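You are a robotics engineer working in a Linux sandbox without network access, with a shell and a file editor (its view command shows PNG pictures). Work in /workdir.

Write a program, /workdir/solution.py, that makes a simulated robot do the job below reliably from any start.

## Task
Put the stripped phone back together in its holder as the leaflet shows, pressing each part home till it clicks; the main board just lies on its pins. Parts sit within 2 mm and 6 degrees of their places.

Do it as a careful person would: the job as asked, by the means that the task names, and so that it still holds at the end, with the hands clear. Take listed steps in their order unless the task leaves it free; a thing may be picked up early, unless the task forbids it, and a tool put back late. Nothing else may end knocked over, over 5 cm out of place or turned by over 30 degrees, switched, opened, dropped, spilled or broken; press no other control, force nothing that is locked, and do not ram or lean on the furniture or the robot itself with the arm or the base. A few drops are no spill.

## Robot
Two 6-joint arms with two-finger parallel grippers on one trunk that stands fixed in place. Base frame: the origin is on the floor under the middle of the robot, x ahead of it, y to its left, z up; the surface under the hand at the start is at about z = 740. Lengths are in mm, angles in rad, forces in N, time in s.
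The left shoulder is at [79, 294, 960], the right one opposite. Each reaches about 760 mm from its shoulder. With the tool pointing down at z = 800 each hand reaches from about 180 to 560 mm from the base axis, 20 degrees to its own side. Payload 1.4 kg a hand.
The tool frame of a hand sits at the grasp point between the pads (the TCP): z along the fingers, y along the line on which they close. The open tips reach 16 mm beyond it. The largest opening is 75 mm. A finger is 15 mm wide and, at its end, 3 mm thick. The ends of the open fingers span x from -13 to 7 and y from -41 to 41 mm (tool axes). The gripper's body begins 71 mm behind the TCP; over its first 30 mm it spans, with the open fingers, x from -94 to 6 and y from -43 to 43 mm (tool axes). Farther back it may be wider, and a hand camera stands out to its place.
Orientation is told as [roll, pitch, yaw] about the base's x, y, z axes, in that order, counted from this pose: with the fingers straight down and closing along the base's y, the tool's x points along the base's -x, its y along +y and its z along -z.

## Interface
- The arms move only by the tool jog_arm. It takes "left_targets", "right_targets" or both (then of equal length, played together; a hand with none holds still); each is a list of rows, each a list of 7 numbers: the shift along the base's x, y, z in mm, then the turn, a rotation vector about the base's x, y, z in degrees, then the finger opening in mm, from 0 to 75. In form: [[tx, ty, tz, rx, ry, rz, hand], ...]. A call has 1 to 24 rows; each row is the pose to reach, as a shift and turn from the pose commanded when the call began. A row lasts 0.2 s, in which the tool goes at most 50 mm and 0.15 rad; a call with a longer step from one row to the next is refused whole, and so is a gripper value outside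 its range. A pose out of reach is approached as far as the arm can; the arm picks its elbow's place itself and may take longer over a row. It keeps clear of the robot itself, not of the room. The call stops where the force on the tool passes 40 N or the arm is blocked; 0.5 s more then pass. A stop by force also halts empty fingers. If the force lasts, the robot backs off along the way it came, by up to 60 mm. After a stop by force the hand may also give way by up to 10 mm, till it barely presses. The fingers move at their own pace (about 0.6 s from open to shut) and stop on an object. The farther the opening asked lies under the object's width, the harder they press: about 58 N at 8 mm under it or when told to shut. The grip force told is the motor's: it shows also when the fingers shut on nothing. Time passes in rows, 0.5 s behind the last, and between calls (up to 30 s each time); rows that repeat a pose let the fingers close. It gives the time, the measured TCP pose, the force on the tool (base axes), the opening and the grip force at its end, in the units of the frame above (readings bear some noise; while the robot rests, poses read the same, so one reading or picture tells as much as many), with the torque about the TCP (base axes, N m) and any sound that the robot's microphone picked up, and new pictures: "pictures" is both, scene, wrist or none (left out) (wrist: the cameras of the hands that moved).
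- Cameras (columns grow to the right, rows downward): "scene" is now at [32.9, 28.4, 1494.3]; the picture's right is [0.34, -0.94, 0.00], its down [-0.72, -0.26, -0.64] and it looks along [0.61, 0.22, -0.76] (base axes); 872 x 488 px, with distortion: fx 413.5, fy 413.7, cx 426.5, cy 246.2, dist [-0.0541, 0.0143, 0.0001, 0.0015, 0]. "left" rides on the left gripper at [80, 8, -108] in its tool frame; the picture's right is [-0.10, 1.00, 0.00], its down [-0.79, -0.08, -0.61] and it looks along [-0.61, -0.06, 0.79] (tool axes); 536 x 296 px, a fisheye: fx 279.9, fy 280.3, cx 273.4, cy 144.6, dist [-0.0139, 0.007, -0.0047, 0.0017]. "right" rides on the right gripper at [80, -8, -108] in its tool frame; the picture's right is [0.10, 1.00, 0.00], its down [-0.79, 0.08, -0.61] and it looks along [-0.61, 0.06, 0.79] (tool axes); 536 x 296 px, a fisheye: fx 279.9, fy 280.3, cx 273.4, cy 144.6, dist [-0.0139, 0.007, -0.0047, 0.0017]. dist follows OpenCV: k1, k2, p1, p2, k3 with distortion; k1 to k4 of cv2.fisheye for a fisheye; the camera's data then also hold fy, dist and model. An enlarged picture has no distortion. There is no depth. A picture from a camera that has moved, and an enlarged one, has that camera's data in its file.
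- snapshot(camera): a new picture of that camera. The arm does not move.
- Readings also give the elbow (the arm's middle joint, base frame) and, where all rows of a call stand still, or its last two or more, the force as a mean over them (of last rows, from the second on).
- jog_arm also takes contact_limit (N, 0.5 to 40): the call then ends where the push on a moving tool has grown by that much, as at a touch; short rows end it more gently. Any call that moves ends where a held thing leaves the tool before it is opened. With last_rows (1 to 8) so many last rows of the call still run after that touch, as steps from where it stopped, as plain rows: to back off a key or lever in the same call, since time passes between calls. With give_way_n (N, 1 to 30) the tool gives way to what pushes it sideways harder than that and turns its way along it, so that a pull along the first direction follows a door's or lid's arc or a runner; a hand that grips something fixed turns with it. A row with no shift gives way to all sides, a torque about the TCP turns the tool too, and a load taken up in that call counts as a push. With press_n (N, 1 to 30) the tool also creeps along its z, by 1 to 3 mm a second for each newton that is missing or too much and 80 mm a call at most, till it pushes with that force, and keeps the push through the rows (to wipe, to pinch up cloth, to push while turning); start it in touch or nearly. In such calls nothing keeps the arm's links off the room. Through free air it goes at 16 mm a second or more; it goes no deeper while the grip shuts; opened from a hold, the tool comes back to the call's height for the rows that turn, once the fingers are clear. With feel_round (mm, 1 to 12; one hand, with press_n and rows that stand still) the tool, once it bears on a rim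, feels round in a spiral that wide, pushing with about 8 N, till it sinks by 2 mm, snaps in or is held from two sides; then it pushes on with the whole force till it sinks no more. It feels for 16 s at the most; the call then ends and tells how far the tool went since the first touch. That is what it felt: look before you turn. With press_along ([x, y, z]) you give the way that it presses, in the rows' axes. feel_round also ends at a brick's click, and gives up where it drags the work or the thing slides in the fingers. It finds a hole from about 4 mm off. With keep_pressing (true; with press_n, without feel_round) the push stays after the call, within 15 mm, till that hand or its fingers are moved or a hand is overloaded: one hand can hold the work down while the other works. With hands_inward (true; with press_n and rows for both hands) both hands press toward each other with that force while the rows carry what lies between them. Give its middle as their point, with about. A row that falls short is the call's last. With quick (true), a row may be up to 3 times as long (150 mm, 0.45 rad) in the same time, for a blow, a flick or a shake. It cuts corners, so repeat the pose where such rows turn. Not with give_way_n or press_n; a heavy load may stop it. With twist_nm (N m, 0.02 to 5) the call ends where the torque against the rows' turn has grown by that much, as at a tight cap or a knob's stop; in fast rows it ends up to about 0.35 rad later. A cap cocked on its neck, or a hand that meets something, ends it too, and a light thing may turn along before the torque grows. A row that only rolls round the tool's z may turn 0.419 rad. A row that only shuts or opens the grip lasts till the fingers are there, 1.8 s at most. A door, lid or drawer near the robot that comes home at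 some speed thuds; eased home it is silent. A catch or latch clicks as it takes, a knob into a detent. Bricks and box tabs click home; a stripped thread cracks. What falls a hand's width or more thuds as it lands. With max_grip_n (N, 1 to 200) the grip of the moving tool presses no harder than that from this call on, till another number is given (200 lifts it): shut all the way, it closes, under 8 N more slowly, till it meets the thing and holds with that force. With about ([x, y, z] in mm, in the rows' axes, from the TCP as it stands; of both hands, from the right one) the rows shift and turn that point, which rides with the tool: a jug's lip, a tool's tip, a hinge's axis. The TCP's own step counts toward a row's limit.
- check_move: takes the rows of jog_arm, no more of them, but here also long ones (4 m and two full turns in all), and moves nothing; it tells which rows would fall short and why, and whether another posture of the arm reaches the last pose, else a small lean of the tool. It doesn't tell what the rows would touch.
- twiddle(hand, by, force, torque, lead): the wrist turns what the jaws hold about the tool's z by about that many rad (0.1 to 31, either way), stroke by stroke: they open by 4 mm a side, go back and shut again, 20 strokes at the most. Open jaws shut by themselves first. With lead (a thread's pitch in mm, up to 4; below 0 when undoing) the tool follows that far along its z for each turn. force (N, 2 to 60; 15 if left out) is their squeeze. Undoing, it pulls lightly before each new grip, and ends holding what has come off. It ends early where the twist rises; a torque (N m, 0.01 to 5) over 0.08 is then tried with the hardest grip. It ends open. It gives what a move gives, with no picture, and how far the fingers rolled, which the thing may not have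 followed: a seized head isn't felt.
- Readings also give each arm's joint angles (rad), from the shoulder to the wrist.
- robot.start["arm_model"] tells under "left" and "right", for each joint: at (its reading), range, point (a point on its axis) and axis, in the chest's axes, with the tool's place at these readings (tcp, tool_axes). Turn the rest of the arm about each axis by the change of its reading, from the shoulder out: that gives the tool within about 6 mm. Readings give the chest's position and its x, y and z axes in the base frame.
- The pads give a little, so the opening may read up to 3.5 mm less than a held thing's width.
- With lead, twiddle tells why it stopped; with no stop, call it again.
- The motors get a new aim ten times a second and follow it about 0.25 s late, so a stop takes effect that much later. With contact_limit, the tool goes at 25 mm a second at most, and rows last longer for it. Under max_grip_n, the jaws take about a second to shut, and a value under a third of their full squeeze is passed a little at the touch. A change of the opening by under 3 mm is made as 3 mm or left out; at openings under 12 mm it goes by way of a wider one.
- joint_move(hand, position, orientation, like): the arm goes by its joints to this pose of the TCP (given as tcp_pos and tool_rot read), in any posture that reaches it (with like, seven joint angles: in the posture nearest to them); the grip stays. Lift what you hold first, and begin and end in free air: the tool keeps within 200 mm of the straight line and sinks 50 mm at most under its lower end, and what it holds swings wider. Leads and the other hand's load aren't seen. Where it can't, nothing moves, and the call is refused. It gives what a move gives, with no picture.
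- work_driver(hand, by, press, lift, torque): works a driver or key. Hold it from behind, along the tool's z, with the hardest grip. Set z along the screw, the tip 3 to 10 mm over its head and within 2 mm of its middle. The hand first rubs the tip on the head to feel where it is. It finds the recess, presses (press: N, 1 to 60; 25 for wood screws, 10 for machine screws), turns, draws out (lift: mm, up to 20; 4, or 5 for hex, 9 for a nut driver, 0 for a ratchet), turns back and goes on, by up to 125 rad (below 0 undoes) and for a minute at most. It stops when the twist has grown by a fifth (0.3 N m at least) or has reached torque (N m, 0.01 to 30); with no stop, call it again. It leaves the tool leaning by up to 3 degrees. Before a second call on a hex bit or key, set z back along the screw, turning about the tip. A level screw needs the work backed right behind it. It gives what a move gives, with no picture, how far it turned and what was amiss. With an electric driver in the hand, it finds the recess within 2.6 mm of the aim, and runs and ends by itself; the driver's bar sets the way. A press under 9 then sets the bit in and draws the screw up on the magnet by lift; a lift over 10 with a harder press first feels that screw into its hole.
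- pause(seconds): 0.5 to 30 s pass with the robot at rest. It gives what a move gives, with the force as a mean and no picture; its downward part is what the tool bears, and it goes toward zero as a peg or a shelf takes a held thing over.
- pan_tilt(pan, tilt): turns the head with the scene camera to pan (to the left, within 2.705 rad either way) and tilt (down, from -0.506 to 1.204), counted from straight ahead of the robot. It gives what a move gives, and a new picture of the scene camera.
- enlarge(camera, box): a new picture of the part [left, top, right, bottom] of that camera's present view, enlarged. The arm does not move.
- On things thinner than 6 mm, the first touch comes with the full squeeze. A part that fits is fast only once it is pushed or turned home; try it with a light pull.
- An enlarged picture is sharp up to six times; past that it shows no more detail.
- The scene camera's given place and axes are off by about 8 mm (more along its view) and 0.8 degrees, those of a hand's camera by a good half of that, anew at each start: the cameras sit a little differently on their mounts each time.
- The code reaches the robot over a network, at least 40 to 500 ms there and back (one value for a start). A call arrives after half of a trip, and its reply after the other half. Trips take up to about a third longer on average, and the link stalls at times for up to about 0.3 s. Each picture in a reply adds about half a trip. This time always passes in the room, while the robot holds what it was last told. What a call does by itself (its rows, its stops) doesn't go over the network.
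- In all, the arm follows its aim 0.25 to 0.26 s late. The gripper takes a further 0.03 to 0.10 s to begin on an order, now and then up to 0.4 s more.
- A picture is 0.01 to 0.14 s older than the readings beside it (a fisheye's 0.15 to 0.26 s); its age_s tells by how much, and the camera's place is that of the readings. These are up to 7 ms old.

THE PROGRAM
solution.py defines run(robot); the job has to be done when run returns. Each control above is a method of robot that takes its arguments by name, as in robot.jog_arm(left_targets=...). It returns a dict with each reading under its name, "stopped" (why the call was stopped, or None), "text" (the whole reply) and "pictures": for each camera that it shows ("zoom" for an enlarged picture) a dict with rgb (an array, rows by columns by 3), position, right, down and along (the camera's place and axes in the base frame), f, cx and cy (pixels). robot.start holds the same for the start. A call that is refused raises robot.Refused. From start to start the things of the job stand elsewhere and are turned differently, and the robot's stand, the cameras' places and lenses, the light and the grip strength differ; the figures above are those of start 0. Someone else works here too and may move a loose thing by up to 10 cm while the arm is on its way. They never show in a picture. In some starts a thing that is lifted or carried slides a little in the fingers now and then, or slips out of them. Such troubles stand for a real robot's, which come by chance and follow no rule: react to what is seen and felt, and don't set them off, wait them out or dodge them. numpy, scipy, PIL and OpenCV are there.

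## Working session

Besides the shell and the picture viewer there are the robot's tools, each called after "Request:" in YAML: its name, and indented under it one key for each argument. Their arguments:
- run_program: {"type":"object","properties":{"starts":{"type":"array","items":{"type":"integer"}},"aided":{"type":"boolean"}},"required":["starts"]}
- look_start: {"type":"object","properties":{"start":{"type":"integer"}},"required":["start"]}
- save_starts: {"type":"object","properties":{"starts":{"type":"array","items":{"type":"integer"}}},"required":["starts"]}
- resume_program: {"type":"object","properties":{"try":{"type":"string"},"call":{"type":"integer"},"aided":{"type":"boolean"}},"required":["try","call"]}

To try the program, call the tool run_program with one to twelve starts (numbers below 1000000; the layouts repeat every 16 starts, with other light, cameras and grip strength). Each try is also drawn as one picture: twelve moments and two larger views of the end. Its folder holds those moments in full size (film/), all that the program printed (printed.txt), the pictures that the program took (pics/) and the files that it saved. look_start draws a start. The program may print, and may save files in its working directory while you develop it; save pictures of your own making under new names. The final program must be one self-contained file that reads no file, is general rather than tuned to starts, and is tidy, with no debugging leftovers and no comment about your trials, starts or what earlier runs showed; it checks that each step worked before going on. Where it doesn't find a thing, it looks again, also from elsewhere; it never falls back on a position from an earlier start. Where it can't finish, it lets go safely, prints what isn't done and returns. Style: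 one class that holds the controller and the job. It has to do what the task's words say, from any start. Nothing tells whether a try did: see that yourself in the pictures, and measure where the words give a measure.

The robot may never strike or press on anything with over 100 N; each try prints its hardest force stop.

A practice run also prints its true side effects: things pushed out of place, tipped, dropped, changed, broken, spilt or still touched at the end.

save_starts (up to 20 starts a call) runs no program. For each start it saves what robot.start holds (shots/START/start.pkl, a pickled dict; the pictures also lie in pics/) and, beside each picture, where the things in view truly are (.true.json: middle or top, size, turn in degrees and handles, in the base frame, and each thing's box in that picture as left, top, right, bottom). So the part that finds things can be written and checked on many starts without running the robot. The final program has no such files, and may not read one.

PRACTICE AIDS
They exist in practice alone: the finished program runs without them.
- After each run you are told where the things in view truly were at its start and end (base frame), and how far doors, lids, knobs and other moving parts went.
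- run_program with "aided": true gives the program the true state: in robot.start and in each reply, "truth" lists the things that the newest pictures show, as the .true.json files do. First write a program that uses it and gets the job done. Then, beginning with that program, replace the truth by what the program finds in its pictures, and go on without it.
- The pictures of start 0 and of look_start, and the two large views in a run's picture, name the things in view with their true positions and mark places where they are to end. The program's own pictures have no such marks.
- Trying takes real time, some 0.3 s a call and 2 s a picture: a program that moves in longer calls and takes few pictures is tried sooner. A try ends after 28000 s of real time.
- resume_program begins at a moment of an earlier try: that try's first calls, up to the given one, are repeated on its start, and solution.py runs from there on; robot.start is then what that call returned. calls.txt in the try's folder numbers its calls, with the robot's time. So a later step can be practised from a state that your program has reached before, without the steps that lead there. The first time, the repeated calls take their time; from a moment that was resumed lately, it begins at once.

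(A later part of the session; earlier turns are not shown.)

```bash
cd /workdir; cat p1.py
```

```text
"""Put the stripped phone back together in its holder.

All poses are 4 x 4 matrices in the phone's own axes: the origin in the middle of its floor, X across
it, Y toward its camera end, Z up. Lengths are in mm, angles in rad, forces in N.
"""
import itertools
from contextlib import suppress
from types import SimpleNamespace as Record

import cv2
import numpy as np
from numpy.linalg import LinAlgError, inv, norm, solve
from scipy.spatial import ConvexHull
from scipy.spatial.transform import Rotation


# ---------------------------------------------------------------------------------------- geometry

def pose(x=0.0, y=0.0, z=0.0, yaw=0.0):
    return motion([x, y, z, 0, 0, yaw])


def motion(twist):
    """The pose that a shift and a rotation vector describe."""
    matrix = np.eye(4)
    matrix[:3, :3] = cv2.Rodrigues(np.array(twist[3:], float))[0]
    matrix[:3, 3] = twist[:3]
    return matrix


def twist_of(matrix):
    return np.r_[matrix[:3, 3], Rotation.from_matrix(matrix[:3, :3]).as_rotvec()]


def axes_at(axes, place):
    matrix = np.eye(4)
    matrix[:3, :3] = np.transpose(axes)
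    matrix[:3, 3] = place
    return matrix


def apply(matrix, points):
    return np.asarray(points) @ matrix[:3, :3].T + matrix[:3, 3]


def yaw_of(matrix):
    return np.arctan2(matrix[1, 0], matrix[0, 0])


def tilt_of(matrix):
    return np.arccos(np.clip(matrix[2, 2], -1, 1))


def levelled(matrix, z):
    return pose(*matrix[:2, 3], z, yaw_of(matrix))


def apart(first, second):
    """The level distance between two poses."""
    return norm(first[:2, 3] - second[:2, 3])


def differ(first, second, spread):
    """Whether two poses lie farther apart than that covariance explains."""
    twist = twist_of(inv(first) @ second)
    return twist @ solve(spread, twist) > 18


def slopes(function, size, step=1e-3):
    """The value of a function at zero, and its Jacobian there."""
    value = function(np.zeros(size))
    return value, np.array([(function(d) - value) / step for d in step * np.eye(size)]).T


def variances(*deviations):
    return np.diag(np.square(deviations))


def carried(spread, matrix):
    """The covariance of a twist about the axes of a pose, told in the axes in which that pose is given."""
    slope = slopes(lambda twist: twist_of(matrix @ motion(twist) @ inv(matrix)), 6, 1e-6)[1]
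    return slope @ spread @ slope.T


def ramp(start, end, steps):
    return [start + (end - start) * k / steps for k in range(1, steps + 1)]


def rect(x, y, width, length):
    return np.array([[-1, -1], [1, -1], [1, 1], [-1, 1]]) * [width / 2, length / 2] + [x, y]


def disc(x, y, radius, sides=20):
    angles = np.arange(sides) * 2 * np.pi / sides
    return np.c_[np.cos(angles), np.sin(angles)] * radius * (1 + 3.3 / sides ** 2) + [x, y]


def stack(*layers):
    """The corners of a convex solid from outlines, each followed by its height."""
    return np.vstack([np.c_[outline, np.full(len(outline), z)] for outline, z in zip(layers[::2], layers[1::2])])


def prism(outline, low, high):
    return stack(outline, low, outline, high)


def mark(outline, z):
    """Something printed or stuck on a face at that height."""
    return prism(outline, z - 0.1, z + 0.01)


def rounded(x, y, width, length, radius):
    turns = np.pi + (np.arange(4)[:, None] * 2 + np.arange(3)).ravel() * np.pi / 4
    core = np.repeat(rect(x, y, width - 2 * radius, length - 2 * radius), 3, axis=0)
    return core + radius * np.c_[np.cos(turns), np.sin(turns)]


def pebble(x, y, width, length, low, high, edge, corner):
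    """A box whose upper edges and upright corners are rounded with these radii."""
    return np.vstack([stack(rounded(x, y, width - 2 * inset, length - 2 * inset, corner - inset), z)
                      for inset, z in ((0, low), (0, high - edge), (0.3 * edge, high - 0.3 * edge), (edge, high))])


def walls(x, y, width, length, section, material="dark"):
    """Four walls round an opening; their section is given as (distance outward, height)."""
    rings = np.array([stack(rect(x, y, width + 2 * out, length + 2 * out), z) for out, z in section])
    return [(rings[:, [k, (k + 1) % 4]].reshape(-1, 3), material) for k in range(4)]


def build(*solids, shade=0.4):
    """A model, for tracing rays and edges, from convex solids given as (corners, material).
    shade: how much darker its sides look than its top."""
    planes, edges, owners, feet = [], [], [], []
    for index, (corners, _) in enumerate(solids):
        faces = ConvexHull(corners).equations
        faces = faces[np.unique(faces.round(5) + 0.0, axis=0, return_index=True)[1]]
        on_face = (np.abs(corners @ faces[:, :3].T + faces[:, 3]) < 1e-5).astype(int)
        ends = corners[np.argwhere(np.triu(on_face @ on_face.T >= 2, 1))]
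        low, high = corners[:, 2].min(), corners[:, 2].max()
        if high - low < 0.2:
            ends = ends[ends[:, :, 2].min(1) == high]
        planes.append(faces)
        edges.append(ends)
        owners += [index] * len(ends)
        feet.append((ends[:, :, 2].max(1) == low) & (high - low > 1))
    return Record(planes=np.vstack(planes).astype(np.float32), edges=np.vstack(edges), owners=np.array(owners),
                  feet=np.concatenate(feet), firsts=np.cumsum([0] + [len(p) for p in planes[:-1]]),
                  materials=np.array([list(COLOURS).index(material) for _, material in solids]), shade=shade,
                  solids=solids)


def placed(solids, place):
    return [(apply(place, corners), material) for corners, material in solids]


def trace(model, origins, rays):
    """How far along each ray the model is met, which of its solids, and how level the face is there."""
    toward = rays.astype(np.float32) @ model.planes[:, :3].T
    toward[np.abs(toward) < 1e-9] = 1e-9
    reach = -(origins.astype(np.float32) @ model.planes[:, :3].T + model.planes[:, 3]) / toward
    enter = np.maximum.reduceat(np.where(toward < 0, reach, -1e9), model.firsts, axis=1)
    leave = np.minimum.reduceat(np.where(toward > 0, reach, 1e9), model.firsts, axis=1)
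    enter[(enter > leave) | (enter < 0)] = 1e6
    depth = enter.min(1)
    level = model.planes[np.abs(reach - depth[:, None]).argmin(1), 2] if model.shade else np.ones(len(rays))
    return depth, enter.argmin(1), level


def gap(model, points):
    """About how far the nearest of the points is outside the model."""
    beyond = points @ model.planes[:, :3].T + model.planes[:, 3]
    return np.maximum.reduceat(beyond, model.firsts, axis=1).min()


def tones(rgb):
    """Brightness and two hues on a logarithmic scale, so that their steps hardly depend on the light."""
    mix = np.array([[1 / 3, 1 / 3, 1 / 3], [2, 0, -2], [-2, 4, -2]], np.float32)
    return np.log(np.maximum(rgb, 0) + 15, dtype=np.float32) @ mix.T


def pixels(image, points):
    points = points.astype(np.float32)
    return cv2.remap(image, points[..., 0], points[..., 1], cv2.INTER_CUBIC, borderMode=cv2.BORDER_REPLICATE)


# ------------------------------------------------------------------------------ the phone, the hand

COLOURS = dict(mat=(150, 137, 112), table=(141, 139, 129), metal=(170, 170, 168), steel=(170, 170, 168),
               dark=(66, 65, 65), grey=(85, 85, 88), white=(212, 206, 194), strip=(190, 122, 52), pink=(200, 140, 152),
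               blue=(70, 100, 160), green=(65, 112, 82), gold=(160, 124, 46), yellow=(212, 180, 90),
               orange=(194, 104, 57), hand=(70, 69, 68))
MATERIALS = np.array(list(COLOURS))
TONES = tones(np.array(list(COLOURS.values())))
SHINY = np.isin(MATERIALS, ["metal", "steel"])

MAT = -30.5
STAND = MAT + 8
WALL = [(0, 0), (0, 2.1), (0.5, 2.75), (1.15, 2.75), (1.15, 0)]


def part(size, seat, solids, grip=3.5, back=0.0, mouth=2.5, turns=1, clicks=True, wall=0):
    """size: of the body; seat: its foot's place in the phone; grip: how far the fingertips reach below its top;
    back: how far behind its middle they take it; mouth: how far over the seat it finds its guides;
    turns: how many ways round it fits (0: any); wall: how thick it is, if the body is hollow and open below."""
    return Record(size=np.array(size, float), seat=pose(*seat), model=build(*solids), grip=grip, back=back,
                  mouth=mouth, turns=turns, clicks=clicks, wall=wall, tilt=0, frame=np.eye(4))


def tipped(item, side, tilt):
    """A part's pose when it is tipped over the foot of one of its four sides."""
    edge = pose(yaw=side * np.pi / 2) @ pose(y=item.size[1 - side % 2] / 2)
    return edge @ motion([0, 0, 0, -tilt, 0, 0]) @ inv(edge)


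def lying(item, side, tilt):
    """A part that lies on a side or face down, as if it were another part; frame is the real one's pose in that."""
    (_, material), *details = solids = item.model.solids
    if item.wall:
        inner, roof = item.size[:2] - 2 * item.wall, item.size[2] - item.wall
        section = [(0, 0.3), (item.wall, 0.3), (item.wall, roof), (0, roof)]
        solids = [(prism(rect(0, 0, *item.size[:2]), roof, item.size[2]), material),
                  *walls(0, 0, *inner, section, material), *details]
    turn = tipped(item, side, tilt).round(9)
    middle, size = apply(turn, [0, 0, item.size[2] / 2]), np.abs(turn[:3, :3]) @ item.size
    foot = min(corners[:, 2].min() for corners, _ in placed(solids, turn))
    frame = pose(*-middle[:2], -foot) @ turn
    return Record(**vars(item) | dict(size=np.r_[size[:2], middle[2] + size[2] / 2 - foot], tilt=tilt, frame=frame,
                                      model=build(*placed(solids, frame)), turns=1 if tilt < 2 else item.turns and 2))


def module(width, length, material):
    return pebble(0, 0, width, length, 0.1, 6, 0.42, 0.75), material


# In the order of the leaflet.
PARTS = {
    "earpiece": part((20, 11, 6), (13, 53.5, 0), [
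        module(20, 11, "white"), (mark(rect(0, 2.15, 14.05, 3.55), 6), "dark"),
        (mark(rect(0, -3.5, 12.1, 3.3), 6), "strip")]),
    "camera": part((18, 16, 6), (-15, 51, 0), [
        module(18, 16, "metal"), (prism(disc(0, 2, 4.9), 6, 7.4), "dark"),
        (mark(disc(0, 2, 2.25), 7.4), "blue"), (mark(rect(0, -6.1, 12.1, 3.35), 6), "strip")]),
    "charging port": part((16, 15, 6), (0, -52, 0), [
        module(16, 15, "blue"), (mark(rect(0, -3.3, 7.9, 7.5), 6.2), "metal"),
        (mark(rect(0, 5.4, 12.15, 3.3), 6), "strip")]),
    "motor": part((12, 12, 6), (-17.5, -52, 0), [
        (stack(disc(0, 0, 5.2), 0, disc(0, 0, 6), 0.62, disc(0, 0, 6), 5.63, disc(0, 0, 5.68), 6), "gold"),
        (mark(disc(0, 0, 4.23), 6.17), "dark")], turns=0),
    "loudspeaker": part((14, 17, 6), (17.5, -51, 0), [
        module(14, 17, "dark"), (mark(rect(0, -1.75, 10.1, 9.6), 6.1), "metal"),
        (mark(rect(0, -1.75, 7.6, 7.05), 6.12), "grey"), (mark(rect(0, 6.4, 10.2, 3.3), 6), "strip")]),
    "main board": part((48, 22, 1.6), (0, 28, 2.4), [
        (prism(rect(0, 0, 48, 21.9), -0.3, 1.6), "green"),
        (stack(rect(0, 0, 27, 15), 1.6, rect(0, 0, 27, 15), 2.7, rect(0, 0, 25.2, 12.6), 3.9), "dark"),
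        (mark(rect(-20.1, -4, 6, 10.3), 1.6), "white")], grip=2.9, mouth=4.2, clicks=False),
    "shield": part((30, 18, 4), (0, 28, 4), [(prism(rounded(0, 0, 29.9, 18, 0.85), 0.25, 3.85), "metal")],
                   grip=3.6, back=-1.5, mouth=2, turns=2, wall=1.2),
    "battery": part((44, 52, 7), (0, -13, 0), [
        (pebble(0, 0, 44, 52, 0, 7, 0.4, 0.8), "dark"), (mark(rect(0, 19.05, 42.3, 3.25), 7), "yellow"),
        (mark(rect(0, 23.5, 20.25, 3.3), 7), "strip"), (mark(rect(-6.3, -19.05, 21.1, 6.25), 7), "white")],
        grip=4.2),
    "back cover": part((58, 128, 10), (0, 0, 0), [
        (pebble(0, 0, 58, 128, 0.6, 10, 1.1, 2.75), "orange"), (prism(rect(0, -64, 8.65, 0.03), 3.1, 5.9), "dark"),
        *[(mark(disc(x, y, 0.6, 6), 10), "grey") for x in (14, 17, 20) for y in (-55, -52, -49)],
        (mark(disc(-15, 53, 7), 10), "dark"), (mark(disc(-2, 53, 1.95, 12), 10), "white")],
        grip=6.5, back=14, wall=1.2),
}
POSTURES = {name: [item, lying(item, 0, np.pi), *(lying(item, side, np.pi / 2) for side in range(4))]
            for name, item in PARTS.items()}

HOLDER = Record(size=np.array([100.0, 164, 0]), turns=1, model=build(
    (pebble(0, 0, 100, 164, MAT, -17.4, 0.4, 5.2), "dark"),
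    (pebble(0, 0, 58, 128, -6, -0.05, 0.7, 2.7), "dark"),
    (prism(rect(0, 0, 51.6, 120.4), -4, 0), "metal"),
    *[(mark(rect(*gap), 0), "dark") for gap in ((17.5, -40.75, 16.6, 1.5), (-9.75, -52, 1.5, 16))],
    *[(prism(rect(0, y, 31.3, 11.8), -17.4, -2), "metal") for y in (-70, 70)],
    *[(mark(disc(x, y, 0.9, 6), -0.7), "dark") for x in (-9, 9) for y in (-70, 70)],
    *walls(0, 0, 51.6, 124.3, [(0, 0), (0, 2.5), (0.7, 2.5), (2.05, 0)]),
    *[wall for name in ("camera", "earpiece", "charging port", "loudspeaker", "motor", "battery")
      for wall in walls(*PARTS[name].seat[:2, 3], *PARTS[name].size[:2] + 0.55, WALL)],
    *[(mark(rect(x, y, width, 3.25), 0), "strip") for x, y, width in [
        (-15, 45.5, 14.15), (13, 50.35, 16.25), (0, 10.6, 20.1), (0, -46.95, 12.15), (17.5, -44.95, 10.1)]],
    (prism(rect(0, 28, 12, 12), 0, 2.25), "pink"),
    *[(prism(rect(x, 28.7, 7, 18.6), 0, 2.4), "steel") for x in (-20.5, 20.5)],
    *[(stack(disc(x, y, 1.3, 8), 2.4, disc(x, y, 1.3, 8), 5.35, disc(x, y, 0.4, 8), 7.4), "steel")
      for x, y in ((-20, 34), (20, 25))], shade=0))

BENCH = build((prism(rect(0, 0, 520, 240), MAT - 6, MAT), "mat"),
              (prism(rect(0, 0, 2000, 2000), MAT - 50, MAT - 6), "table"), shade=0)

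# The finger on the tool's +y side, from its pad's plane: its solids, and the stretches of its outline that the
# hand's camera sees, each with a number of points.
FINGER = build(
    (np.array([[6.5, 0, 16.2], [-5.2, 0, 16.2], [6.5, 3.2, 16.2], [-5.2, 3.2, 16.2],
               [6.5, 0, -12], [-31, 0, -12], [6.5, 8, -12], [-31, 8, -12]]), "hand"),
    (np.array([[6.5, 0, -12], [-31, 0, -12], [6.5, 8, -12], [-31, 8, -12],
               [6.5, 0, -71], [-86, 0, -71], [6.5, 38, -71], [-86, 38, -71]]), "hand"))
FINGER_OUTLINE = [((5.74, 6.8, -6), (5.79, 3.08, 14.99), 14), ((6.31, 2.28, 15.23), (6.46, 1.31, 15.32), 3),
                  ((6.38, 0.1, 16.05), (-3, 0.06, 16.2), 10), ((-6, 0.04, 15.15), (-22, 0.18, -2.45), 12),
                  ((-22, 0.36, -2.23), (-40, 1.51, -22.49), 8)]
PALM = build((prism(rect(-44, 0, 100, 86), -110, -71), "hand"))
PAD = np.array([(x, 0, z) for x in np.arange(6.4, -24, -0.5) for z in np.arange(16.1, 0, -0.5)
                if x > min(-8.2, -4.7 - 0.91 * (16.1 - z))])
FINGER_POINTS = np.vstack([np.linspace(a, b, 12) for a, b in FINGER.edges] + [[[-8.2, 0, 16.2], [-8.2, 3.2, 16.2]]])
WRIST_POINTS = np.array([*itertools.product((-94, 6), (-43, 43), (-71, -101)),
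                         *itertools.product((60, 100), (-28, 0, 28), (-92, -135))])
MIRROR = np.diag([1.0, -1, 1, 1])
DOWN = axes_at([[0, -1, 0], [-1, 0, 0], [0, 0, -1]], [0, 0, 0])


def hand_scene(tool, opening):
    finger = pose(y=opening / 2)
    return [(FINGER, tool @ finger), (FINGER, tool @ MIRROR @ finger), (PALM, tool)]


def hand_points(opening):
    finger = FINGER_POINTS + [0, opening / 2, 0]
    return np.vstack([finger, finger * [1, -1, 1], WRIST_POINTS])


def fingers_at(place, turn, lean, depth):
    """The tool's pose with its pads that deep below a place, turned about the vertical and leaning forward."""
    tool = pose(yaw=turn) @ motion([0, 0, 0, lean, 0, 0]) @ DOWN
    pad = apply(tool, PAD)
    lowest = pad[:, 2].min()
    tool[:3, 3] = -np.r_[pad[pad[:, 2] <= lowest + depth, :2].mean(0), lowest + depth]
    return pose(*place) @ tool
```

```bash
cd /workdir; cat p2.py
```

```text
# ------------------------------------------------------------------------------------------ vision

def view_of(picture):
    """An enlarged picture as a pinhole view."""
    return Record(rgb=cv2.GaussianBlur(picture["rgb"].astype(np.float32), (0, 0), 0.8), f=picture["f"],
                  centre=np.array([picture["cx"], picture["cy"]]), size=np.array(picture["rgb"].shape[1::-1]),
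                  given=camera_of(picture))


def camera_of(picture):
    return axes_at([picture["right"], picture["down"], picture["along"]], picture["position"])


def project(view, points):
    return points[..., :2] / np.maximum(points[..., 2:], 5) * view.f + view.centre


def rays_of(view, spots):
    return np.c_[(spots - view.centre) / view.f, np.ones(len(spots))]


def inside(view, spots, margin=5):
    return ((spots > margin) & (spots < view.size - margin)).all(-1)


def render(scene, rays):
    """What the camera's rays meet among (model, pose) pairs: its depth, pair, solid, material and tone."""
    met = Record(depth=np.full(len(rays), 1e6), pair=np.full(len(rays), -1), solid=np.zeros(len(rays), int),
                 material=np.zeros(len(rays), int), shade=np.zeros(len(rays)))
    for index, (model, place) in enumerate(scene):
        back = inv(place)
        depth, solid, level = trace(model, back[None, :3, 3], rays @ back[:3, :3].T)
        near = depth < met.depth
        met.depth[near], met.pair[near], met.solid[near] = depth[near], index, solid[near]
        met.material[near], met.shade[near] = model.materials[solid[near]], model.shade * (1 - level[near])
    met.tone = TONES[met.material] - np.outer(met.shade, [1, 0, 0])
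    return met


def samples_of(view, place, edges, counts):
    """Points on edges that are in the picture, with their spots and normals there and how a twist moves them."""
    edge = np.repeat(np.arange(len(counts)), counts)
    share = (np.arange(len(edge)) - (np.cumsum(counts) - counts)[edge] + 0.5) / counts[edge]
    along = edges[edge, 1] - edges[edge, 0]
    points = edges[edge, 0] + along * share[:, None]
    seen = apply(place, points)
    spots = project(view, seen)
    normals = (project(view, apply(place, points + 1e-3 * along)) - spots)[:, ::-1] * [-1, 1]
    normals /= norm(normals, axis=1, keepdims=True) + 1e-12
    scale = view.f / seen[:, 2]
    pull = np.c_[normals, -(normals * seen[:, :2]).sum(1) / seen[:, 2]] @ place[:3, :3] * scale[:, None]
    samples = Record(edge=edge, points=points, depth=seen[:, 2], spots=spots, normals=normals, scale=scale,
                     slopes=np.c_[pull, np.cross(points, pull)])
    return only(samples, inside(view, spots) & (seen[:, 2] > 30))


def only(record, kept):
    return Record(**{key: value[kept] for key, value in vars(record).items()})


def outline(view, model, place, others=()):
    """Samples of the model's edges that show, each with the step in tone that is expected across it."""
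    ends = project(view, apply(place, model.edges))
    counts = np.clip(norm(ends[:, 1] - ends[:, 0], axis=1) / 8 + 0.82, 0, 80).astype(int)
    samples = samples_of(view, place, model.edges, counts)
    sides = [render([(model, place), *others], rays_of(view, samples.spots + way * samples.normals))
             for way in (-0.4, 0.4)]
    own = [(side.pair == 0) & (side.solid == model.owners[samples.edge]) & (np.abs(side.depth - samples.depth) < 0.8)
           for side in sides]
    hidden = [(side.depth < samples.depth - 0.8) | (MATERIALS[side.material] == "hand") for side in sides]
    samples.step = sides[1].tone - sides[0].tone
    samples.unsure = (SHINY[sides[0].material] | SHINY[sides[1].material]) & (np.abs(samples.step[:, 0]) < 0.7)
    toward = inv(place)[:3, 3] - samples.points
    shaded = (model.feet[samples.edge] & (np.abs(sides[0].depth - sides[1].depth) < 0.6)
              & (toward[:, 2] < 0.9 * norm(toward, axis=1)))
    crease = own[0] & samples.unsure & (np.abs(samples.step[:, 0]) > 0.37)
    border = (own[0] != own[1]) & (norm(samples.step, axis=1) > 0.2)
    return only(samples, (crease | border) & ~hidden[0] & ~hidden[1] & ~shaded)


def finger_outline(view, opening, place):
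    """Samples of the outlines of both fingers, for the tool at that place."""
    edges = np.array([stretch[:2] for stretch in FINGER_OUTLINE]) + [0, opening / 2, 0]
    samples = samples_of(view, place, np.vstack([edges, edges[:, ::-1] * [1, -1, 1]]),
                         np.array([stretch[2] for stretch in FINGER_OUTLINE] * 2))
    samples.step = np.tile([1.0, 0, 0], (len(samples.edge), 1))
    samples.unsure = np.zeros(len(samples.edge), bool)
    return samples


def profiles(view, samples, reach):
    """Across each sample: the offsets, the picture's slope there, and how well that is the expected step."""
    offsets = np.arange(-reach - 1, reach + 1.1)
    lines = samples.spots[:, None] + offsets[:, None] * samples.normals[:, None]
    aside = samples.normals[:, None, ::-1] * [1, -1]
    colours = sum(pixels(view.rgb, lines + way * aside) for way in (-2, 0, 2)) / 3
    tone = tones(colours)
    change = tone[:, 2:] - tone[:, :-2]
    way = samples.step * ~np.outer(samples.unsure, [True, False, False])
    free = 0.5 * samples.unsure
    match = (change @ way[..., None])[..., 0] + np.abs(change[..., 0]) * free[:, None]
    return offsets[1:-1], colours[:, 2:] - colours[:, :-2], match / np.hypot(norm(way, axis=1), free)[:, None]


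def sweep(view, samples, spread, reach):
    """The twist within that spread that lays the samples best on edges, sought three directions at a time."""
    offsets, _, match = profiles(view, samples, reach)
    match = np.clip(match, 0, 0.15) + 0.1 * np.clip(match, 0, 1)
    match = cv2.GaussianBlur(match, (2 * (reach // 4) + 1, 1), reach / 12 + 0.3)
    root = np.linalg.cholesky(spread)
    _, sizes, ways = np.linalg.svd(samples.slopes @ root, full_matrices=False)
    ways = ways @ root.T * np.minimum(3, 0.7 * reach * np.sqrt(len(match)) / (sizes + 1e-9))[:, None]
    grid = np.mgrid[-1:1:17j, -1:1:17j, -1:1:13j].reshape(3, -1).T
    best = np.zeros(6)
    for first, span in ((0, 1), (3, 1), (0, 0.3), (2, 0.4)):
        twists = best + span * grid @ ways[first:first + 3]
        index = np.clip(np.rint(twists @ samples.slopes.T - offsets[0]).astype(int), 0, len(offsets) - 1)
        score = match[np.arange(len(match)), index].mean(1)
        best = twists[np.argmax(score * (1 - 0.01 * ((twists @ inv(spread)) * twists).sum(1)))]
    return best


def edge_offsets(view, samples, reach):
    """Where the edge within each sample's reach lies, and whether there is one."""
    offsets, slope, match = profiles(view, samples, np.rint(np.max(reach)) + 1)
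    rows, far = np.arange(len(match)), np.abs(offsets) / np.rint(reach).reshape(-1, 1)
    peak = np.where(far <= 1, match * np.exp(-0.5 * far ** 2), -9)[:, 1:-1].argmax(1) + 1
    found = match[rows, peak] > 0.04
    height = (slope @ slope[rows, peak][..., None])[..., 0]
    for _ in range(2):
        peak = np.clip(peak + height[rows[:, None], peak[:, None] + [-1, 0, 1]].argmax(1) - 1, 1, len(offsets) - 2)
    before, top, after = (height[rows, peak + k] for k in (-1, 0, 1))
    found &= (top >= before) & (top >= after)
    return offsets[peak] + 0.5 * (before - after) / np.minimum(before - 2 * top + after, -1e-9), found


def fit(view, sampler, guess, spread):
    """Fit the edges that the sampler gives for a pose to the picture, near a guess with that covariance.
    Edges may seem shifted toward their dark side, and the whole thing a little swollen: both are fitted along.
    Gives the pose, its covariance, and the share and number of the samples that agree."""
    result = Record(place=guess, prior=spread, spread=spread, share=0.0, count=0)
    samples = sampler(guess)
    if len(samples.edge) < 12:
        return result
    reach = min(60, 3 * np.sqrt(np.mean((samples.slopes @ spread) * samples.slopes) * 6))
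    place, narrowing = guess, 1.0
    while reach * narrowing > 5 and len(samples.edge) >= 12:
        place = place @ motion(sweep(view, samples, spread * narrowing ** 2, int(reach * narrowing) + 2))
        samples = sampler(place)
        narrowing *= 0.4
    prior = np.diag(np.r_[np.zeros(6), 4.0, 200.0])
    prior[:6, :6] = inv(spread)
    for stage, units in enumerate((4.5, 3, 3)):
        if len(samples.edge) < 12:
            return result
        unit = np.maximum(1, 0.18 * samples.scale)
        reach = np.rint(units * unit)
        offsets, found = edge_offsets(view, samples, reach)
        outward = samples.points - samples.points.mean(0)
        matrix = np.c_[samples.slopes, -np.tanh(3 * samples.step[:, 0]) * ~samples.unsure,
                       (samples.slopes[:, :3] * outward).sum(1) / norm(outward, axis=1).mean()]
        start = np.r_[twist_of(inv(place) @ guess), 0, 0]
        noise = 0.25 + np.bincount(samples.edge)[samples.edge] * ((0.04 * samples.scale) ** 2 + 0.02)
        change = np.zeros(8)
        for width in (1, 0.6, 0.4, 0.3, 0.3, 0.3):
            weights = found / (1 + ((offsets - matrix @ change) / (width * reach)) ** 2) ** 2 / noise
            information = matrix.T * weights @ matrix
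            change = solve(information + prior, matrix.T @ (weights * offsets) + prior @ start)
        place = place @ motion(change[:6])
        agree = found & (np.abs(offsets - matrix @ change) < 1.2 * unit)
        samples = sampler(place) if stage == 0 else moved(samples, change[:6])
    return Record(place=place, prior=spread, spread=inv(information + prior)[:6, :6], share=agree.mean(),
                  count=len(agree))


def loosely(item, seen):
    """The covariance of a part's pose if it may lie aslant, and nearer to the camera or farther."""
    ray = inv(seen)[:3, 3] / norm(seen[:3, 3])
    spread = variances(1.5, 1.5, 1.5, 0.15, 0.15, 0.08 if item.turns else 1e-3)
    spread[:3, :3] += 36 * np.outer(ray, ray)
    return spread


def moved(samples, twist):
    samples.spots = samples.spots + samples.normals * (samples.slopes @ twist)[:, None]
    return samples


def evidence(view, model, place, others):
    """How well the model at that place explains what the other things leave unexplained there, up to 1."""
    spots = project(view, apply(place, model.edges.reshape(-1, 3)))
    margin = 0.2 * np.ptp(spots, axis=0)
    grid = np.dstack(np.meshgrid(*np.linspace(spots.min(0) - margin, spots.max(0) + margin, 40).T))
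    shown = inside(view, grid).ravel()
    rays = rays_of(view, grid.reshape(-1, 2)[shown])
    there, absent = render([(model, place), *others], rays), render(others, rays)
    own = there.pair == 0
    if own.sum() < 100 or own.all():
        return 0.0
    seen = tones(pixels(view.rgb, grid)).reshape(-1, 3)[shown]
    seen -= np.clip(np.median((seen - there.tone)[~own], axis=0), -0.3, 0.3)
    for met in (there, absent):
        faces = (met.pair * len(COLOURS) + met.material) * 2 + (met.shade > 0.2)
        for face in np.unique(faces[SHINY[met.material]]):
            met.tone[faces == face] += np.clip(np.median((seen - met.tone)[faces == face], axis=0), -0.5, 0.5)
    misfits = [np.tanh((((seen - met.tone) * [1, 0.7, 0.7]) ** 2).sum(1) / 0.6) for met in (there, absent)]
    return 1 - (misfits[0].mean() + 0.02) / (misfits[1].mean() + 0.02)


def mosaic(view, tiles):
    """A view, magnified and overlaid with closer ones from the same place."""
    zoom = tiles[0].f / view.f
    rgb = cv2.resize(view.rgb, None, fx=zoom, fy=zoom)
    whole = Record(rgb=rgb, f=tiles[0].f, centre=(view.centre + 0.5) * zoom - 0.5, size=np.array(rgb.shape[1::-1]),
                   given=view.given)
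    for tile in tiles:
        ratio = whole.f / tile.f
        cv2.warpAffine(tile.rgb, np.c_[ratio * np.eye(2), whole.centre - ratio * tile.centre], tuple(whole.size),
                       rgb, borderMode=cv2.BORDER_TRANSPARENT)
    return whole


def search(view, item, middle, span, swing=np.pi, count=1):
    """The likeliest poses of an item that lies on the level of a pose, within a span of it: the picture is
    laid flat on the item's top and matched with a drawing of the item, turned all ways."""
    cell = min(item.size[:2].mean() / 20, 2.5)
    half = int(norm(item.size[:2]) / 2 / cell + 7)
    level = middle @ pose(z=item.size[2])

    def grid(nx, ny):
        y, x = np.mgrid[-ny:ny + 1, -nx:nx + 1] * cell
        return apply(level, np.dstack([x, y, 0 * x]))

    steps = (np.array(span) / cell).astype(int)
    spots = project(view, grid(*steps + half))
    blur = 0.35 * cell * view.f / level[2, 3]
    flat = cv2.GaussianBlur(tones(pixels(cv2.GaussianBlur(view.rgb, (0, 0), blur), spots)), (0, 0), 0.6)
    slope = np.array(np.gradient(flat, axis=(0, 1))) * inside(view, spots, 2)[..., None]
    slope /= np.sqrt((slope ** 2).sum((0, 3), keepdims=True) + 0.05 ** 2)
    feature = -(np.gradient(slope[0], axis=0) + np.gradient(slope[1], axis=1)).astype(np.float32)
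    rays = grid(half, half).reshape(-1, 3)
    best = np.zeros(2 * steps[::-1] + 1, np.float32)
    angles = np.zeros_like(best)
    swing = min(swing, np.pi / item.turns) if item.turns else 0
    for angle in np.linspace(-swing, swing, 2 * int(np.ceil(swing / 0.132)) + 1):
        met = render([(item.model, middle @ pose(yaw=angle))], rays)
        for gleam in (0.4, -0.5) if SHINY[item.model.materials[0]] else (0,):
            drawing = met.tone - TONES[0] + np.outer(SHINY[met.material], [gleam, 0, 0])
            drawing = cv2.GaussianBlur(drawing.reshape(2 * half + 1, -1, 3).astype(np.float32), (0, 0), 0.7)
            weight = np.sqrt((np.array(np.gradient(drawing, axis=(0, 1))) ** 2).sum((0, 3))).sum()
            score = cv2.matchTemplate(feature, drawing, cv2.TM_CCORR) / weight
            angles[score > best] = angle
            best = np.maximum(best, score)
    found = []
    for _ in range(count):
        _, score, _, (x, y) = cv2.minMaxLoc(best)
        found.append((score, middle @ pose(*(np.array([x, y]) - steps) * cell, 0, angles[y, x])))
        cv2.circle(best, (x, y), 8, 0, -1)
    return found
```

```bash
cd /workdir; cat p3.py; sed -n 1,470p p4.py
```

```text
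# -------------------------------------------------------------------------------------- kinematics

JOINTS = [0, 1, 3, 4, 5, 6]
SHOULDER = np.arange(6) == 1
STIFFNESS = np.array([80, 80, 85, 16, 8, 8]) * 1e3
FRICTION = np.array([[17, 60, 32, 21, 18, 21], [17, 47, 30, 21, 18, 21]]) * 1e-3
SCATTER = np.array([1.5, 4.0, 6.0, 2.8, 1.8, 1.6]) * 1e-3
PULSE_SHARE = np.array([0.42, 0.62, 0.58, 0.42, 0.37, 0.37])
SLIDING_SHARE = np.array([0.3, 0.5, 0.4, 0.55, 0.55, 0.5])


def forward(arm, angles):
    """The tool's pose in the base frame, and the twist of the TCP for each joint."""
    chain, axes, points = arm.chest, [], []
    for axis, point, turn in zip(arm.axes, arm.points, angles - arm.zero):
        axes.append(chain[:3, :3] @ axis)
        points.append(apply(chain, point))
        step = motion([0, 0, 0, *axis * turn])
        step[:3, 3] = point - step[:3, :3] @ point
        chain = chain @ step
    tool = chain @ arm.tool
    return tool, np.vstack([np.cross(axes, tool[:3, 3] - points).T, np.transpose(axes)])


def shift_and_turn(start, end):
    return np.r_[end[:3, 3] - start[:3, 3], twist_of(end @ inv(start))[3:]]


def backward(arm, target, angles=(0.3, 0.8, 1.3, 0.8, 1.57, 0)):
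    """The joint angles for a pose in the base frame, or None."""
    angles, weights = np.array(angles, float), np.repeat([1, 200], 3)
    misses = []
    for _ in range(40):
        tool, jacobian = forward(arm, angles)
        error, jacobian = weights * shift_and_turn(tool, target), jacobian * weights[:, None]
        if norm(error) < 0.01:
            return angles
        misses.append(norm(error))
        if len(misses) > 8 and misses[-1] > 0.9 * misses[-4]:
            break
        step = solve(jacobian.T @ jacobian + 20 * np.eye(6), jacobian.T @ error)
        angles = angles + step * min(1, 0.4 / np.abs(step).max())
        angles[2] = max(angles[2], 0.05)
    return None


def leeway(arm, angles):
    """How far the joints are from the ends of their working range; the elbow needs three times as much."""
    if angles is None:
        return -1.0
    return (np.minimum(angles - arm.low, arm.high - angles) / [1, 1, 3, 1, 1, 1]).min()


def tool_read(reading, name):
    turn = Rotation.from_euler("xyz", reading[name + "_tool_rot"]).as_matrix() @ np.diag([-1, 1, -1])
    return axes_at(turn.T, reading[name + "_tcp_pos"])


# ------------------------------------------------------------------------------------------ the job

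SAFE = 38.0
HOVER = 16.0
PROUD = 1.5
PRESSES = (12, 16, 19)
PARKED = np.array([-0.3, 0.05, 1.8, 1.25, 1.57, -0.3])
WOBBLE = variances(0.7, 0.7, 0.7, 0.004, 0.004, 0.004)
STEPS_FOR_A_PART = 40


class Trouble(Exception):
    """A step has not worked."""


class PhoneAssembly:
    """Finds the parts, and puts them into the phone one by one.

    A Kalman filter holds the phone's place in the base frame and, for each arm, the offsets of its joints, of its
    camera, and what remains near its present posture. Every picture of a thing at a known height corrects it.
    """

    def __init__(self, robot):
        self.robot = robot
        self.reading = robot.start
        self.arms = [self.new_arm(name, 4 + 18 * k) for k, name in enumerate(("left", "right"))]
        self.frames = {name: np.array(picture["rgb"].shape[1::-1]) for name, picture in robot.start["pictures"].items()}
        self.pans = [0.0, 0.2, -0.2]
        self.state = np.zeros(40)
        self.spread = variances(12, 12, 12, 0.02, *np.repeat([0.035, 0.035, 0.8, 0.006, 0.7, 0.004] * 2, 3))
        self.landmark = None
        self.head_error = np.eye(4)
        self.adrift = True
        self.jolted = True
        self.bench = []
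        self.parts = dict(PARTS)
        self.places = {}
        self.vague = set()
        self.misses = []
        self.plan = None
        self.clicks = 0
        self.presses = 0
        self.popped = False
        self.done = []
        self.phone = HOLDER.model

    def new_arm(self, name, first):
        model, picture = self.reading["arm_model"][name], self.reading["pictures"][name]
        zero, (low, high) = np.array(model["at"])[JOINTS], np.array(model["range"])[JOINTS].T
        return Record(name=name, side=1 if name == "right" else -1, zero=zero,
                      low=low + [0.12, 0.12, 0.35, 0.12, 0.12, 0.12], high=high - 0.12,
                      axes=np.array(model["axis"])[JOINTS], points=np.array(model["point"])[JOINTS],
                      tool=axes_at(model["tool_axes"], model["tcp"]),
                      chest=axes_at(self.reading["chest axes"], self.reading["chest position"]),
                      lens=Record(f=picture["f"], centre=np.array([picture["cx"], picture["cy"]])),
                      mount=inv(tool_read(self.reading, name)) @ camera_of(picture),
                      offsets=slice(first, first + 6), slack=slice(first + 6, first + 12),
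                      local=slice(first + 12, first + 18),
                      command=zero, angles=zero, opening=min(75.0, self.reading[name + "_opening"]),
                      friction=FRICTION.copy(), calibrated=False, load=None)

    # -- the whole job

    def run(self):
        try:
            for name in PARTS:
                self.assemble(name)
        except Trouble as trouble:
            print(f"Given up: {trouble}. Not fitted: {', '.join(name for name in PARTS if name not in self.done)}.")
        else:
            print("The phone is back together.")
        finally:
            self.stand_clear()

    def assemble(self, name):
        """Take the step that the state of things calls for, till the part is home."""
        self.clicks, self.presses, self.misses = 0, 0, []
        for step in itertools.count():
            if name in self.done and not self.popped:
                return
            if step == STEPS_FOR_A_PART:
                raise Trouble(f"the {name} does not go home")
            try:
                self.next_step(name)
            except (Trouble, LinAlgError) as trouble:
                print(f"With the {name}: {trouble}.")

    def next_step(self, name):
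        untried = [arm for arm in self.arms if not arm.calibrated]
        if self.jolted:
            self.anchor()
        elif self.adrift:
            self.survey()
        elif untried:
            self.calibrate(untried[0])
        elif self.plan and self.plan.arm.load:
            self.deliver(self.plan.arm)
        elif name in self.done:
            self.press_again(self.plan.arm)
        elif self.is_home(name):
            self.done.append(name)
            self.places.pop(name, None)
            self.phone = build(*self.phone.solids, *placed(PARTS[name].model.solids, PARTS[name].seat), shade=0)
        elif name not in self.places:
            self.find(name)
        elif self.worth_pressing(name):
            self.press_home(self.plan.arm, name)
        else:
            self.pick(name)

    def is_home(self, name):
        """Whether the part has clicked or, if it is one that does not, is seen to lie flat in its place."""
        if PARTS[name].clicks:
            return self.clicks > 0
        return self.in_guides(name) and self.astray(name, self.places[name])[1] < 1.2

    def worth_pressing(self, name):
        return self.in_guides(name) and self.presses < 3

    def stand_clear(self):
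        """Lay down what is still held, and take the hands away."""
        for arm in self.arms * 2:
            try:
                if arm.load:
                    self.set_aside(arm)
                self.park(arm)
            except Trouble as trouble:
                print(f"In standing clear: {trouble}.")

    # -- where things are

    def tool(self, arm, angles=None, change=0):
        state = self.state + change
        angles = arm.angles if angles is None else angles
        flange = forward(arm, angles + state[arm.offsets])[0]
        return inv(pose(*state[:4])) @ flange @ motion(state[arm.slack] + state[arm.local])

    def camera(self, arm, change=0):
        return self.tool(arm, change=change) @ arm.mount

    def offset(self, arm, held, goal):
        return twist_of(inv(goal) @ self.tool(arm) @ held)

    def angles_for(self, arm, tool):
        flange = pose(*self.state[:4]) @ tool @ inv(motion(self.state[arm.slack] + self.state[arm.local]))
        angles = backward(arm, flange)
        return None if angles is None else angles - self.state[arm.offsets]

    def nearest(self, arm, tool, room=0.13):
        """The angles for that pose, drawn toward the shoulder as far as is needed to reach it."""
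        inward = (apply(inv(pose(*self.state[:4])) @ arm.chest, arm.points[0]) - tool[:3, 3]) * [1, 1, 0]
        for share in np.arange(0, 0.4, 0.02):
            angles = self.angles_for(arm, pose(*inward * share) @ tool)
            if leeway(arm, angles) > room:
                return angles
        raise Trouble("the place is out of reach")

    def width(self, arm):
        return self.reading[arm.name + "_opening"]

    def lowest(self, arm, angles):
        """The height of the lowest point of the hand and of what it holds."""
        points = hand_points(self.width(arm))
        if arm.load:
            points = np.vstack([points, self.corners(arm.load.name, arm.load.place)])
        return apply(self.tool(arm, angles), points)[:, 2].min()

    def raised(self, arm, angles, height):
        """These angles with the shoulder raised till nothing is under that height."""
        for _ in range(3):
            angles = angles - SHOULDER * max(0, height - self.lowest(arm, angles)) / 540
        return angles

    def corners(self, name, place, margin=0):
        size = self.parts[name].size
        return apply(place, prism(rect(0, 0, *size[:2] + 2 * margin), 0, size[2]))

    def things(self, but=None):
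        """The holder with what is fitted, and the loose parts, as (model, pose) pairs."""
        parts = [(self.parts[name].model, place) for name, place in self.places.items() if name != but]
        return [(self.phone, np.eye(4))] + parts

    def clearance(self, points, but=None):
        return min(gap(model, apply(inv(place), points)) for model, place in self.things(but) + self.bench)

    def ground(self, name, place, margin=-2):
        """The height of the highest thing under a part at that place."""
        reach = PARTS[name].size[:2] / 2 + margin
        x, y = np.meshgrid(*(np.linspace(-side, side, 3 + int(side / 3)) for side in reach))
        above = apply(levelled(place, 100), np.c_[x.ravel(), y.ravel(), np.zeros(x.size)])
        return 100 - min(trace(model, apply(inv(there), above), np.tile(-there[2, :3], (x.size, 1)))[0].min()
                         for model, there in self.things(name) + self.bench)

    def astray(self, name, place):
        """How far the corners of a part at that place are from their seat: sideways, and in height."""
        seat = PARTS[name].seat
        if PARTS[name].turns != 1:
            pitch = 2 * np.pi / (PARTS[name].turns or 360)
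            seat = seat @ pose(yaw=pitch * np.rint(yaw_of(place) / pitch))
        errors = np.abs(self.corners(name, place) - self.corners(name, seat))[:4]
        return errors[:, :2].max(), errors[:, 2].max()

    def in_guides(self, name):
        if name not in self.places or name in self.vague or self.parts[name].tilt:
            return False
        item, place = PARTS[name], self.places[name]
        aside, above = self.astray(name, place)
        return aside < 1.7 and above < item.mouth + 2.5 and (tilt_of(place) < 0.16 or not item.clicks)

    def settled(self, arm, name, place):
        """That pose, drawn along the line of sight toward the height at which a part stands in its guides, if it
        fits them better there: a picture tells the distance of a small part least well."""
        item, ray = PARTS[name], place[:3, 3] - self.camera(arm)[:3, 3]
        doubt = item.clicks * 40 / item.size.max() / norm(ray)
        slide = ray * np.clip((item.seat[2, 3] + PROUD - place[2, 3]) / ray[2], -doubt, doubt)
        return min((pose(*share * slide) @ place for share in (0, 0.5, 1)), key=lambda there: self.astray(name, there))

    def room_for(self, name, tool, width, least, most):
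        """How much wider than a part the fingers may open at that pose, between these limits."""
        needed = min(0.3, self.clearance(apply(tool, hand_points(width)), name) - 0.3)
        for spare in np.arange(least, most + 4):
            if self.clearance(apply(tool, hand_points(width + spare)), name) < needed:
                break
        return max(least, spare - 3)

    # -- moving

    def play(self, arm, path, opening=None, **options):
        """Command these joint angles, one set to a row, with rows between where they lie far apart."""
        arm.opening = arm.opening if opening is None else float(np.clip(opening, 0, 75))
        path = list(np.clip(path, arm.low - 0.06, arm.high + 0.06))
        path = [angles for start, end in zip([arm.command, *path], path)
                for angles in self.steps(arm, start, end, 3 if options.get("quick") else 1)]
        for first in range(0, len(path), 24):
            start, stretch = forward(arm, arm.command)[0], path[first:first + 24]
            rows = [[*shift_and_turn(start, forward(arm, angles)[0]) * np.repeat([1, 180 / np.pi], 3), arm.opening]
                    for angles in stretch]
            self.order("jog_arm", **{arm.name + "_targets": np.array(rows).tolist()}, **options)
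            arm.command = stretch[-1]
            halted = self.reading["stopped"] or "out of reach" in self.reading["text"]
            if halted:
                self.jolted = True
                for each in self.arms:
                    each.command = each.angles
            if arm.load and self.width(arm) < arm.load.width - 4:
                self.lose(arm.load.name, self.tool(arm) @ arm.load.place)
                arm.load = None
                raise Trouble("it has slipped out of the fingers")
            if halted:
                raise Trouble(f"the {arm.name} arm was stopped")

    def anchor(self):
        """Lift the hands free and command the poses that they have: after a stop it is not known from where
        the rows count."""
        self.jolted = False
        for arm in self.arms:
            self.lift(arm, HOVER)
            arm.command, arm.friction = arm.angles, FRICTION.copy()
            self.order("joint_move", hand=arm.name, position=self.reading[arm.name + "_tcp_pos"],
                       orientation=self.reading[arm.name + "_tool_rot"], like=self.reading[arm.name + "_joint angles"])

    def order(self, control, **arguments):
        try:
            self.take(getattr(self.robot, control)(**arguments))
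        except self.robot.Refused as refusal:
            raise Trouble(f"a move was refused ({refusal})") from refusal

    def take(self, reading):
        """Take in new readings; what was learned about a posture fades as the arm leaves it."""
        self.reading = reading
        heard = str(reading.get("heard"))
        clicks = self.clicks + heard.count("snap") - heard.count("pop")
        self.clicks, self.popped = max(clicks, 0), self.popped or clicks < 0
        for arm in self.arms:
            angles = backward(arm, tool_read(reading, arm.name), self.joints(arm))
            angles = self.joints(arm) if angles is None else angles
            kept = np.exp(-norm(angles - arm.angles) / 0.3)
            self.state[arm.local] *= kept
            self.spread[arm.local] *= kept
            self.spread[:, arm.local] *= kept
            self.spread[arm.local, arm.local] += (1 - kept ** 2) * WOBBLE
            arm.angles = angles

    def joints(self, arm):
        return np.array(self.reading[arm.name + "_joint angles"])[JOINTS]

    def steps(self, arm, start, end, pace=1):
        move = shift_and_turn(forward(arm, start)[0], forward(arm, end)[0])
        size = max(norm(move[:3]) / 40, norm(move[3:]) / 0.125, np.abs(end - start).max() / 0.125)
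        return ramp(start, end, int(size / pace) + 1)

    def move(self, arm, *corners, opening=None):
        """Go through these sets of angles, and in the end as much farther as friction holds the joints back."""
        corners = [arm.command, *corners]
        path = [angles for start, end in zip(corners, corners[1:]) if norm(end - start) > 1e-3
                for angles in self.steps(arm, start, end)]
        goal, way = corners[-1], np.zeros(6)
        for angles in [arm.angles, *path]:
            way = np.where(np.abs(goal - angles) > 0.012, np.sign(goal - angles), way)
        beyond = goal + SLIDING_SHARE * way * arm.friction[(way > 0).astype(int), np.arange(6)]
        self.play(arm, path + [beyond] * 2 + [goal], opening)

    def travel(self, arm, goal, opening=None):
        """Go to these angles over everything on the mat, with the other arm out of the way."""
        for other in self.arms:
            if other is not arm and goal is not PARKED:
                self.park(other)
        way = [arm.command, *self.steps(arm, arm.command, goal)]
        if self.bench:
            way = [self.raised(arm, angles, SAFE) for angles in way]
        self.move(arm, *way, goal, opening=opening)

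    def park(self, arm):
        if norm(arm.command - PARKED) > 0.01:
            self.travel(arm, PARKED)

    def lift(self, arm, height):
        """Raise the shoulder till the hand and its load are really that high."""
        for more in (10, 18, 26):
            if self.lowest(arm, arm.angles) < height:
                self.move(arm, self.raised(arm, arm.angles, height + more))

    def strained(self, arm):
        return np.abs((arm.command - arm.angles) / FRICTION.mean(0)).max() > 0.15

    def relax(self, arm):
        """Take the strain off the joints, so that their play rests in its middle."""
        if self.strained(arm):
            self.play(arm, [arm.angles])

    def nudge(self, arm, step):
        """Turn joints by small steps with a pulse that just overcomes their friction, and learn how great that is."""
        rest, before, way = arm.angles, self.joints(arm), np.sign(step)
        kind = (way > 0).astype(int), np.arange(6)
        self.play(arm, [rest + way * arm.friction[kind] + step / PULSE_SHARE, rest], quick=True)
        gone = (self.joints(arm) - before) * way
        short = np.where(gone < 0.0015, np.abs(step) + 0.001, np.abs(step) - gone) * np.abs(way)
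        arm.friction[kind] = np.clip(arm.friction[kind] + 0.8 * np.clip(short, -0.007, 0.007),
                                     0.5 * FRICTION[kind], 2 * FRICTION[kind])

    def line_up(self, arm, held, goal, weights, tolerance, above=0.0):
        """Nudge a pose in the hand to a goal, or so far above it that lowering the shoulder takes it there.
        The weights say what each part of the error counts. It ends where no nudge promises to gain the tolerance."""
        known = arm.friction.copy()
        for attempt in range(24):
            error, slope = slopes(lambda change: twist_of(inv(goal) @ self.tool(arm, arm.angles + change) @ held), 6)
            mix = np.eye(6)
            if above:
                mix[:, 2] -= slope[:, 1] / slope[2, 1] * (np.arange(6) != 2)
            mix *= np.array(weights)[:, None]
            error, slope = mix @ error - [0, 0, weights[2] * above, 0, 0, 0], mix @ slope
            left, step = min(self.corrections(arm, error, slope), key=lambda option: option[0])
            if error @ error - left > (tolerance * (1 + attempt / 6)) ** 2:
                if np.abs(step).max() > 0.03:
                    self.move(arm, arm.angles + step * np.where(SHOULDER & (step > 0), 0.6, 1))
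                else:
                    self.nudge(arm, step * np.where(SHOULDER & (step > 0), 0.8, 1))
            elif norm(error) > 2.5 + tolerance:
                break
            elif self.strained(arm):
                self.relax(arm)
            else:
                # So many nudges mean an obstacle, which tells nothing about the friction.
                arm.friction = known if attempt > 12 else arm.friction
                return
        self.jolted = True
        raise Trouble("the hand does not line up")

    def corrections(self, arm, error, slope):
        """For each choice of joints: the squared error to be expected after their best step, and that step."""
        least, most = np.minimum(arm.low - arm.angles, 0), np.maximum(arm.high - arm.angles, 0)
        for chosen in map(np.array, itertools.product([False, True], repeat=6)):
            step, free = np.zeros(6), chosen.copy()
            for _ in range(2):
                share = slope[:, free]
                rest = error + slope @ (step * ~free)
                step[free] = -solve(share.T @ share + 60 * np.eye(free.sum()), share.T @ rest)
                free &= (least < step) & (step < most)
                step = np.clip(step, least, most)
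            yield norm(error + slope @ step) ** 2 + 0.4 * norm(slope * SCATTER * chosen) ** 2, step

    def hover(self, arm, tool, height, opening=None):
        """Come to rest over a pose of the tool, with only the shoulder raised."""
        self.travel(arm, self.raised(arm, self.nearest(arm, tool, 0), height), opening)

    def touch_down(self, arm, held, goal, shake=True):
        """Lower the shoulder alone till the hand bears lightly, and shake the friction out of the wrist."""
        aim = arm.angles + SHOULDER * (arm.friction[1, 1] + 0.006 + self.offset(arm, held, goal)[2] / 500)
        ways = [[1, 0, 0, 1, 1, 1], [-1, 0, 0, 1, -1, -1], [1, 0, 0, -1, 1, -1], [-1, 0, 0, -1, -1, 1]]
        shaking = list(aim + arm.friction.mean(0) * [0.8, 0, 0, 1, 1, 1] * ways) if shake else []
        self.play(arm, ramp(arm.angles, aim, 5) + [aim] * 2 + shaking + [aim])
        self.unsettle(arm)

    def unsettle(self, arm):
        """A push bends the arm by more than its readings tell, and may shift the holder."""
        self.spread[arm.local, arm.local] += 2 * WOBBLE
        self.spread[:4, :4] += variances(0.4, 0.4, 0, 0.003)

    def set_fingers(self, arm, opening):
        self.play(arm, [arm.command] * 3, opening)

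    # -- looking

    def enlarge(self, camera, middle, width, height):
        limit = self.frames[camera]
        size = np.minimum([width, height], limit)
        corner = np.clip(middle - size / 2, 0, limit - size)
        reply = self.robot.enlarge(camera=camera, box=[int(value) for value in (*corner, *corner + size)])
        return view_of(reply["pictures"]["zoom"])

    def look(self, arm, points, widest=200):
        """An enlarged picture of these points from a hand's camera."""
        self.relax(arm)
        seen = apply(inv(self.camera(arm)), points)
        aside = norm(seen[:, :2], axis=1, keepdims=True)
        spots = seen[:, :2] / aside * np.arctan2(aside, seen[:, 2:]) * arm.lens.f + arm.lens.centre
        size = np.clip(np.ptp(spots, axis=0).max(), 90, widest)
        return self.enlarge(arm.name, (spots.min(0) + spots.max(0)) / 2, size, size)

    def scene_of(self, arm, but=None):
        """What a hand's camera sees besides a part, or without a name besides the holder, in that camera's axes."""
        back = inv(self.camera(arm))
        tool = back @ self.tool(arm)
        things = self.things(but) + self.bench if but else self.things()[1:]
        scene = [(model, back @ place) for model, place in things]
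        if arm.load and arm.load.name != but:
            scene.append((self.parts[arm.load.name].model, tool @ arm.load.place))
        return scene + hand_scene(tool, self.width(arm))

    def match(self, view, model, others, guess, *priors):
        """Fit a model; a later, wider prior counts where it fits clearly better."""
        best = Record(share=-1, count=1)
        for prior in priors:
            if best.share < 0.85:
                result = fit(view, lambda place: outline(view, model, place, others), guess, prior)
                if result.share > best.share + 0.1 and result.share * result.count >= best.share * best.count:
                    best = result
        return best

    def observe(self, arm, view, name, place, *owns, needed=0.6):
        """Fit a part, or without a name the holder, near a place that is known to within one of its own covariances.
        Corrects the filter, and gives the pose in the phone's axes; None if it is not there."""
        def mismatch(change, seen):
            return twist_of(inv(seen) @ inv(self.camera(arm, change)) @ place)

        guess = inv(self.camera(arm)) @ place
        slope = slopes(lambda change: mismatch(change, guess), 40)[1]
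        priors = [slope @ self.spread @ slope.T + own for own in owns]
        model = self.parts[name].model if name else self.phone
        result = self.match(view, model, self.scene_of(arm, name), guess, *priors)
        if result.share < needed:
            return None
        gain = self.spread @ slope.T @ inv(result.prior)
        change = np.zeros(40)
        for _ in range(4):
            change = gain @ (slope @ change - mismatch(change, result.place))
        self.state = self.state + change
        self.spread = self.spread - gain @ (result.prior - result.spread) @ gain.T
        return self.camera(arm) @ result.place

    def observe_holder(self, arm, view):
        for looseness in (0, 1):
            self.spread[:4, :4] += looseness * variances(2.5, 2.5, 0, 0.02)
            if self.observe(arm, view, None, np.eye(4), 1e-6 * np.eye(6), needed=0.5) is not None:
                return
        self.adrift = True
        raise Trouble("the holder is not where it was")
```

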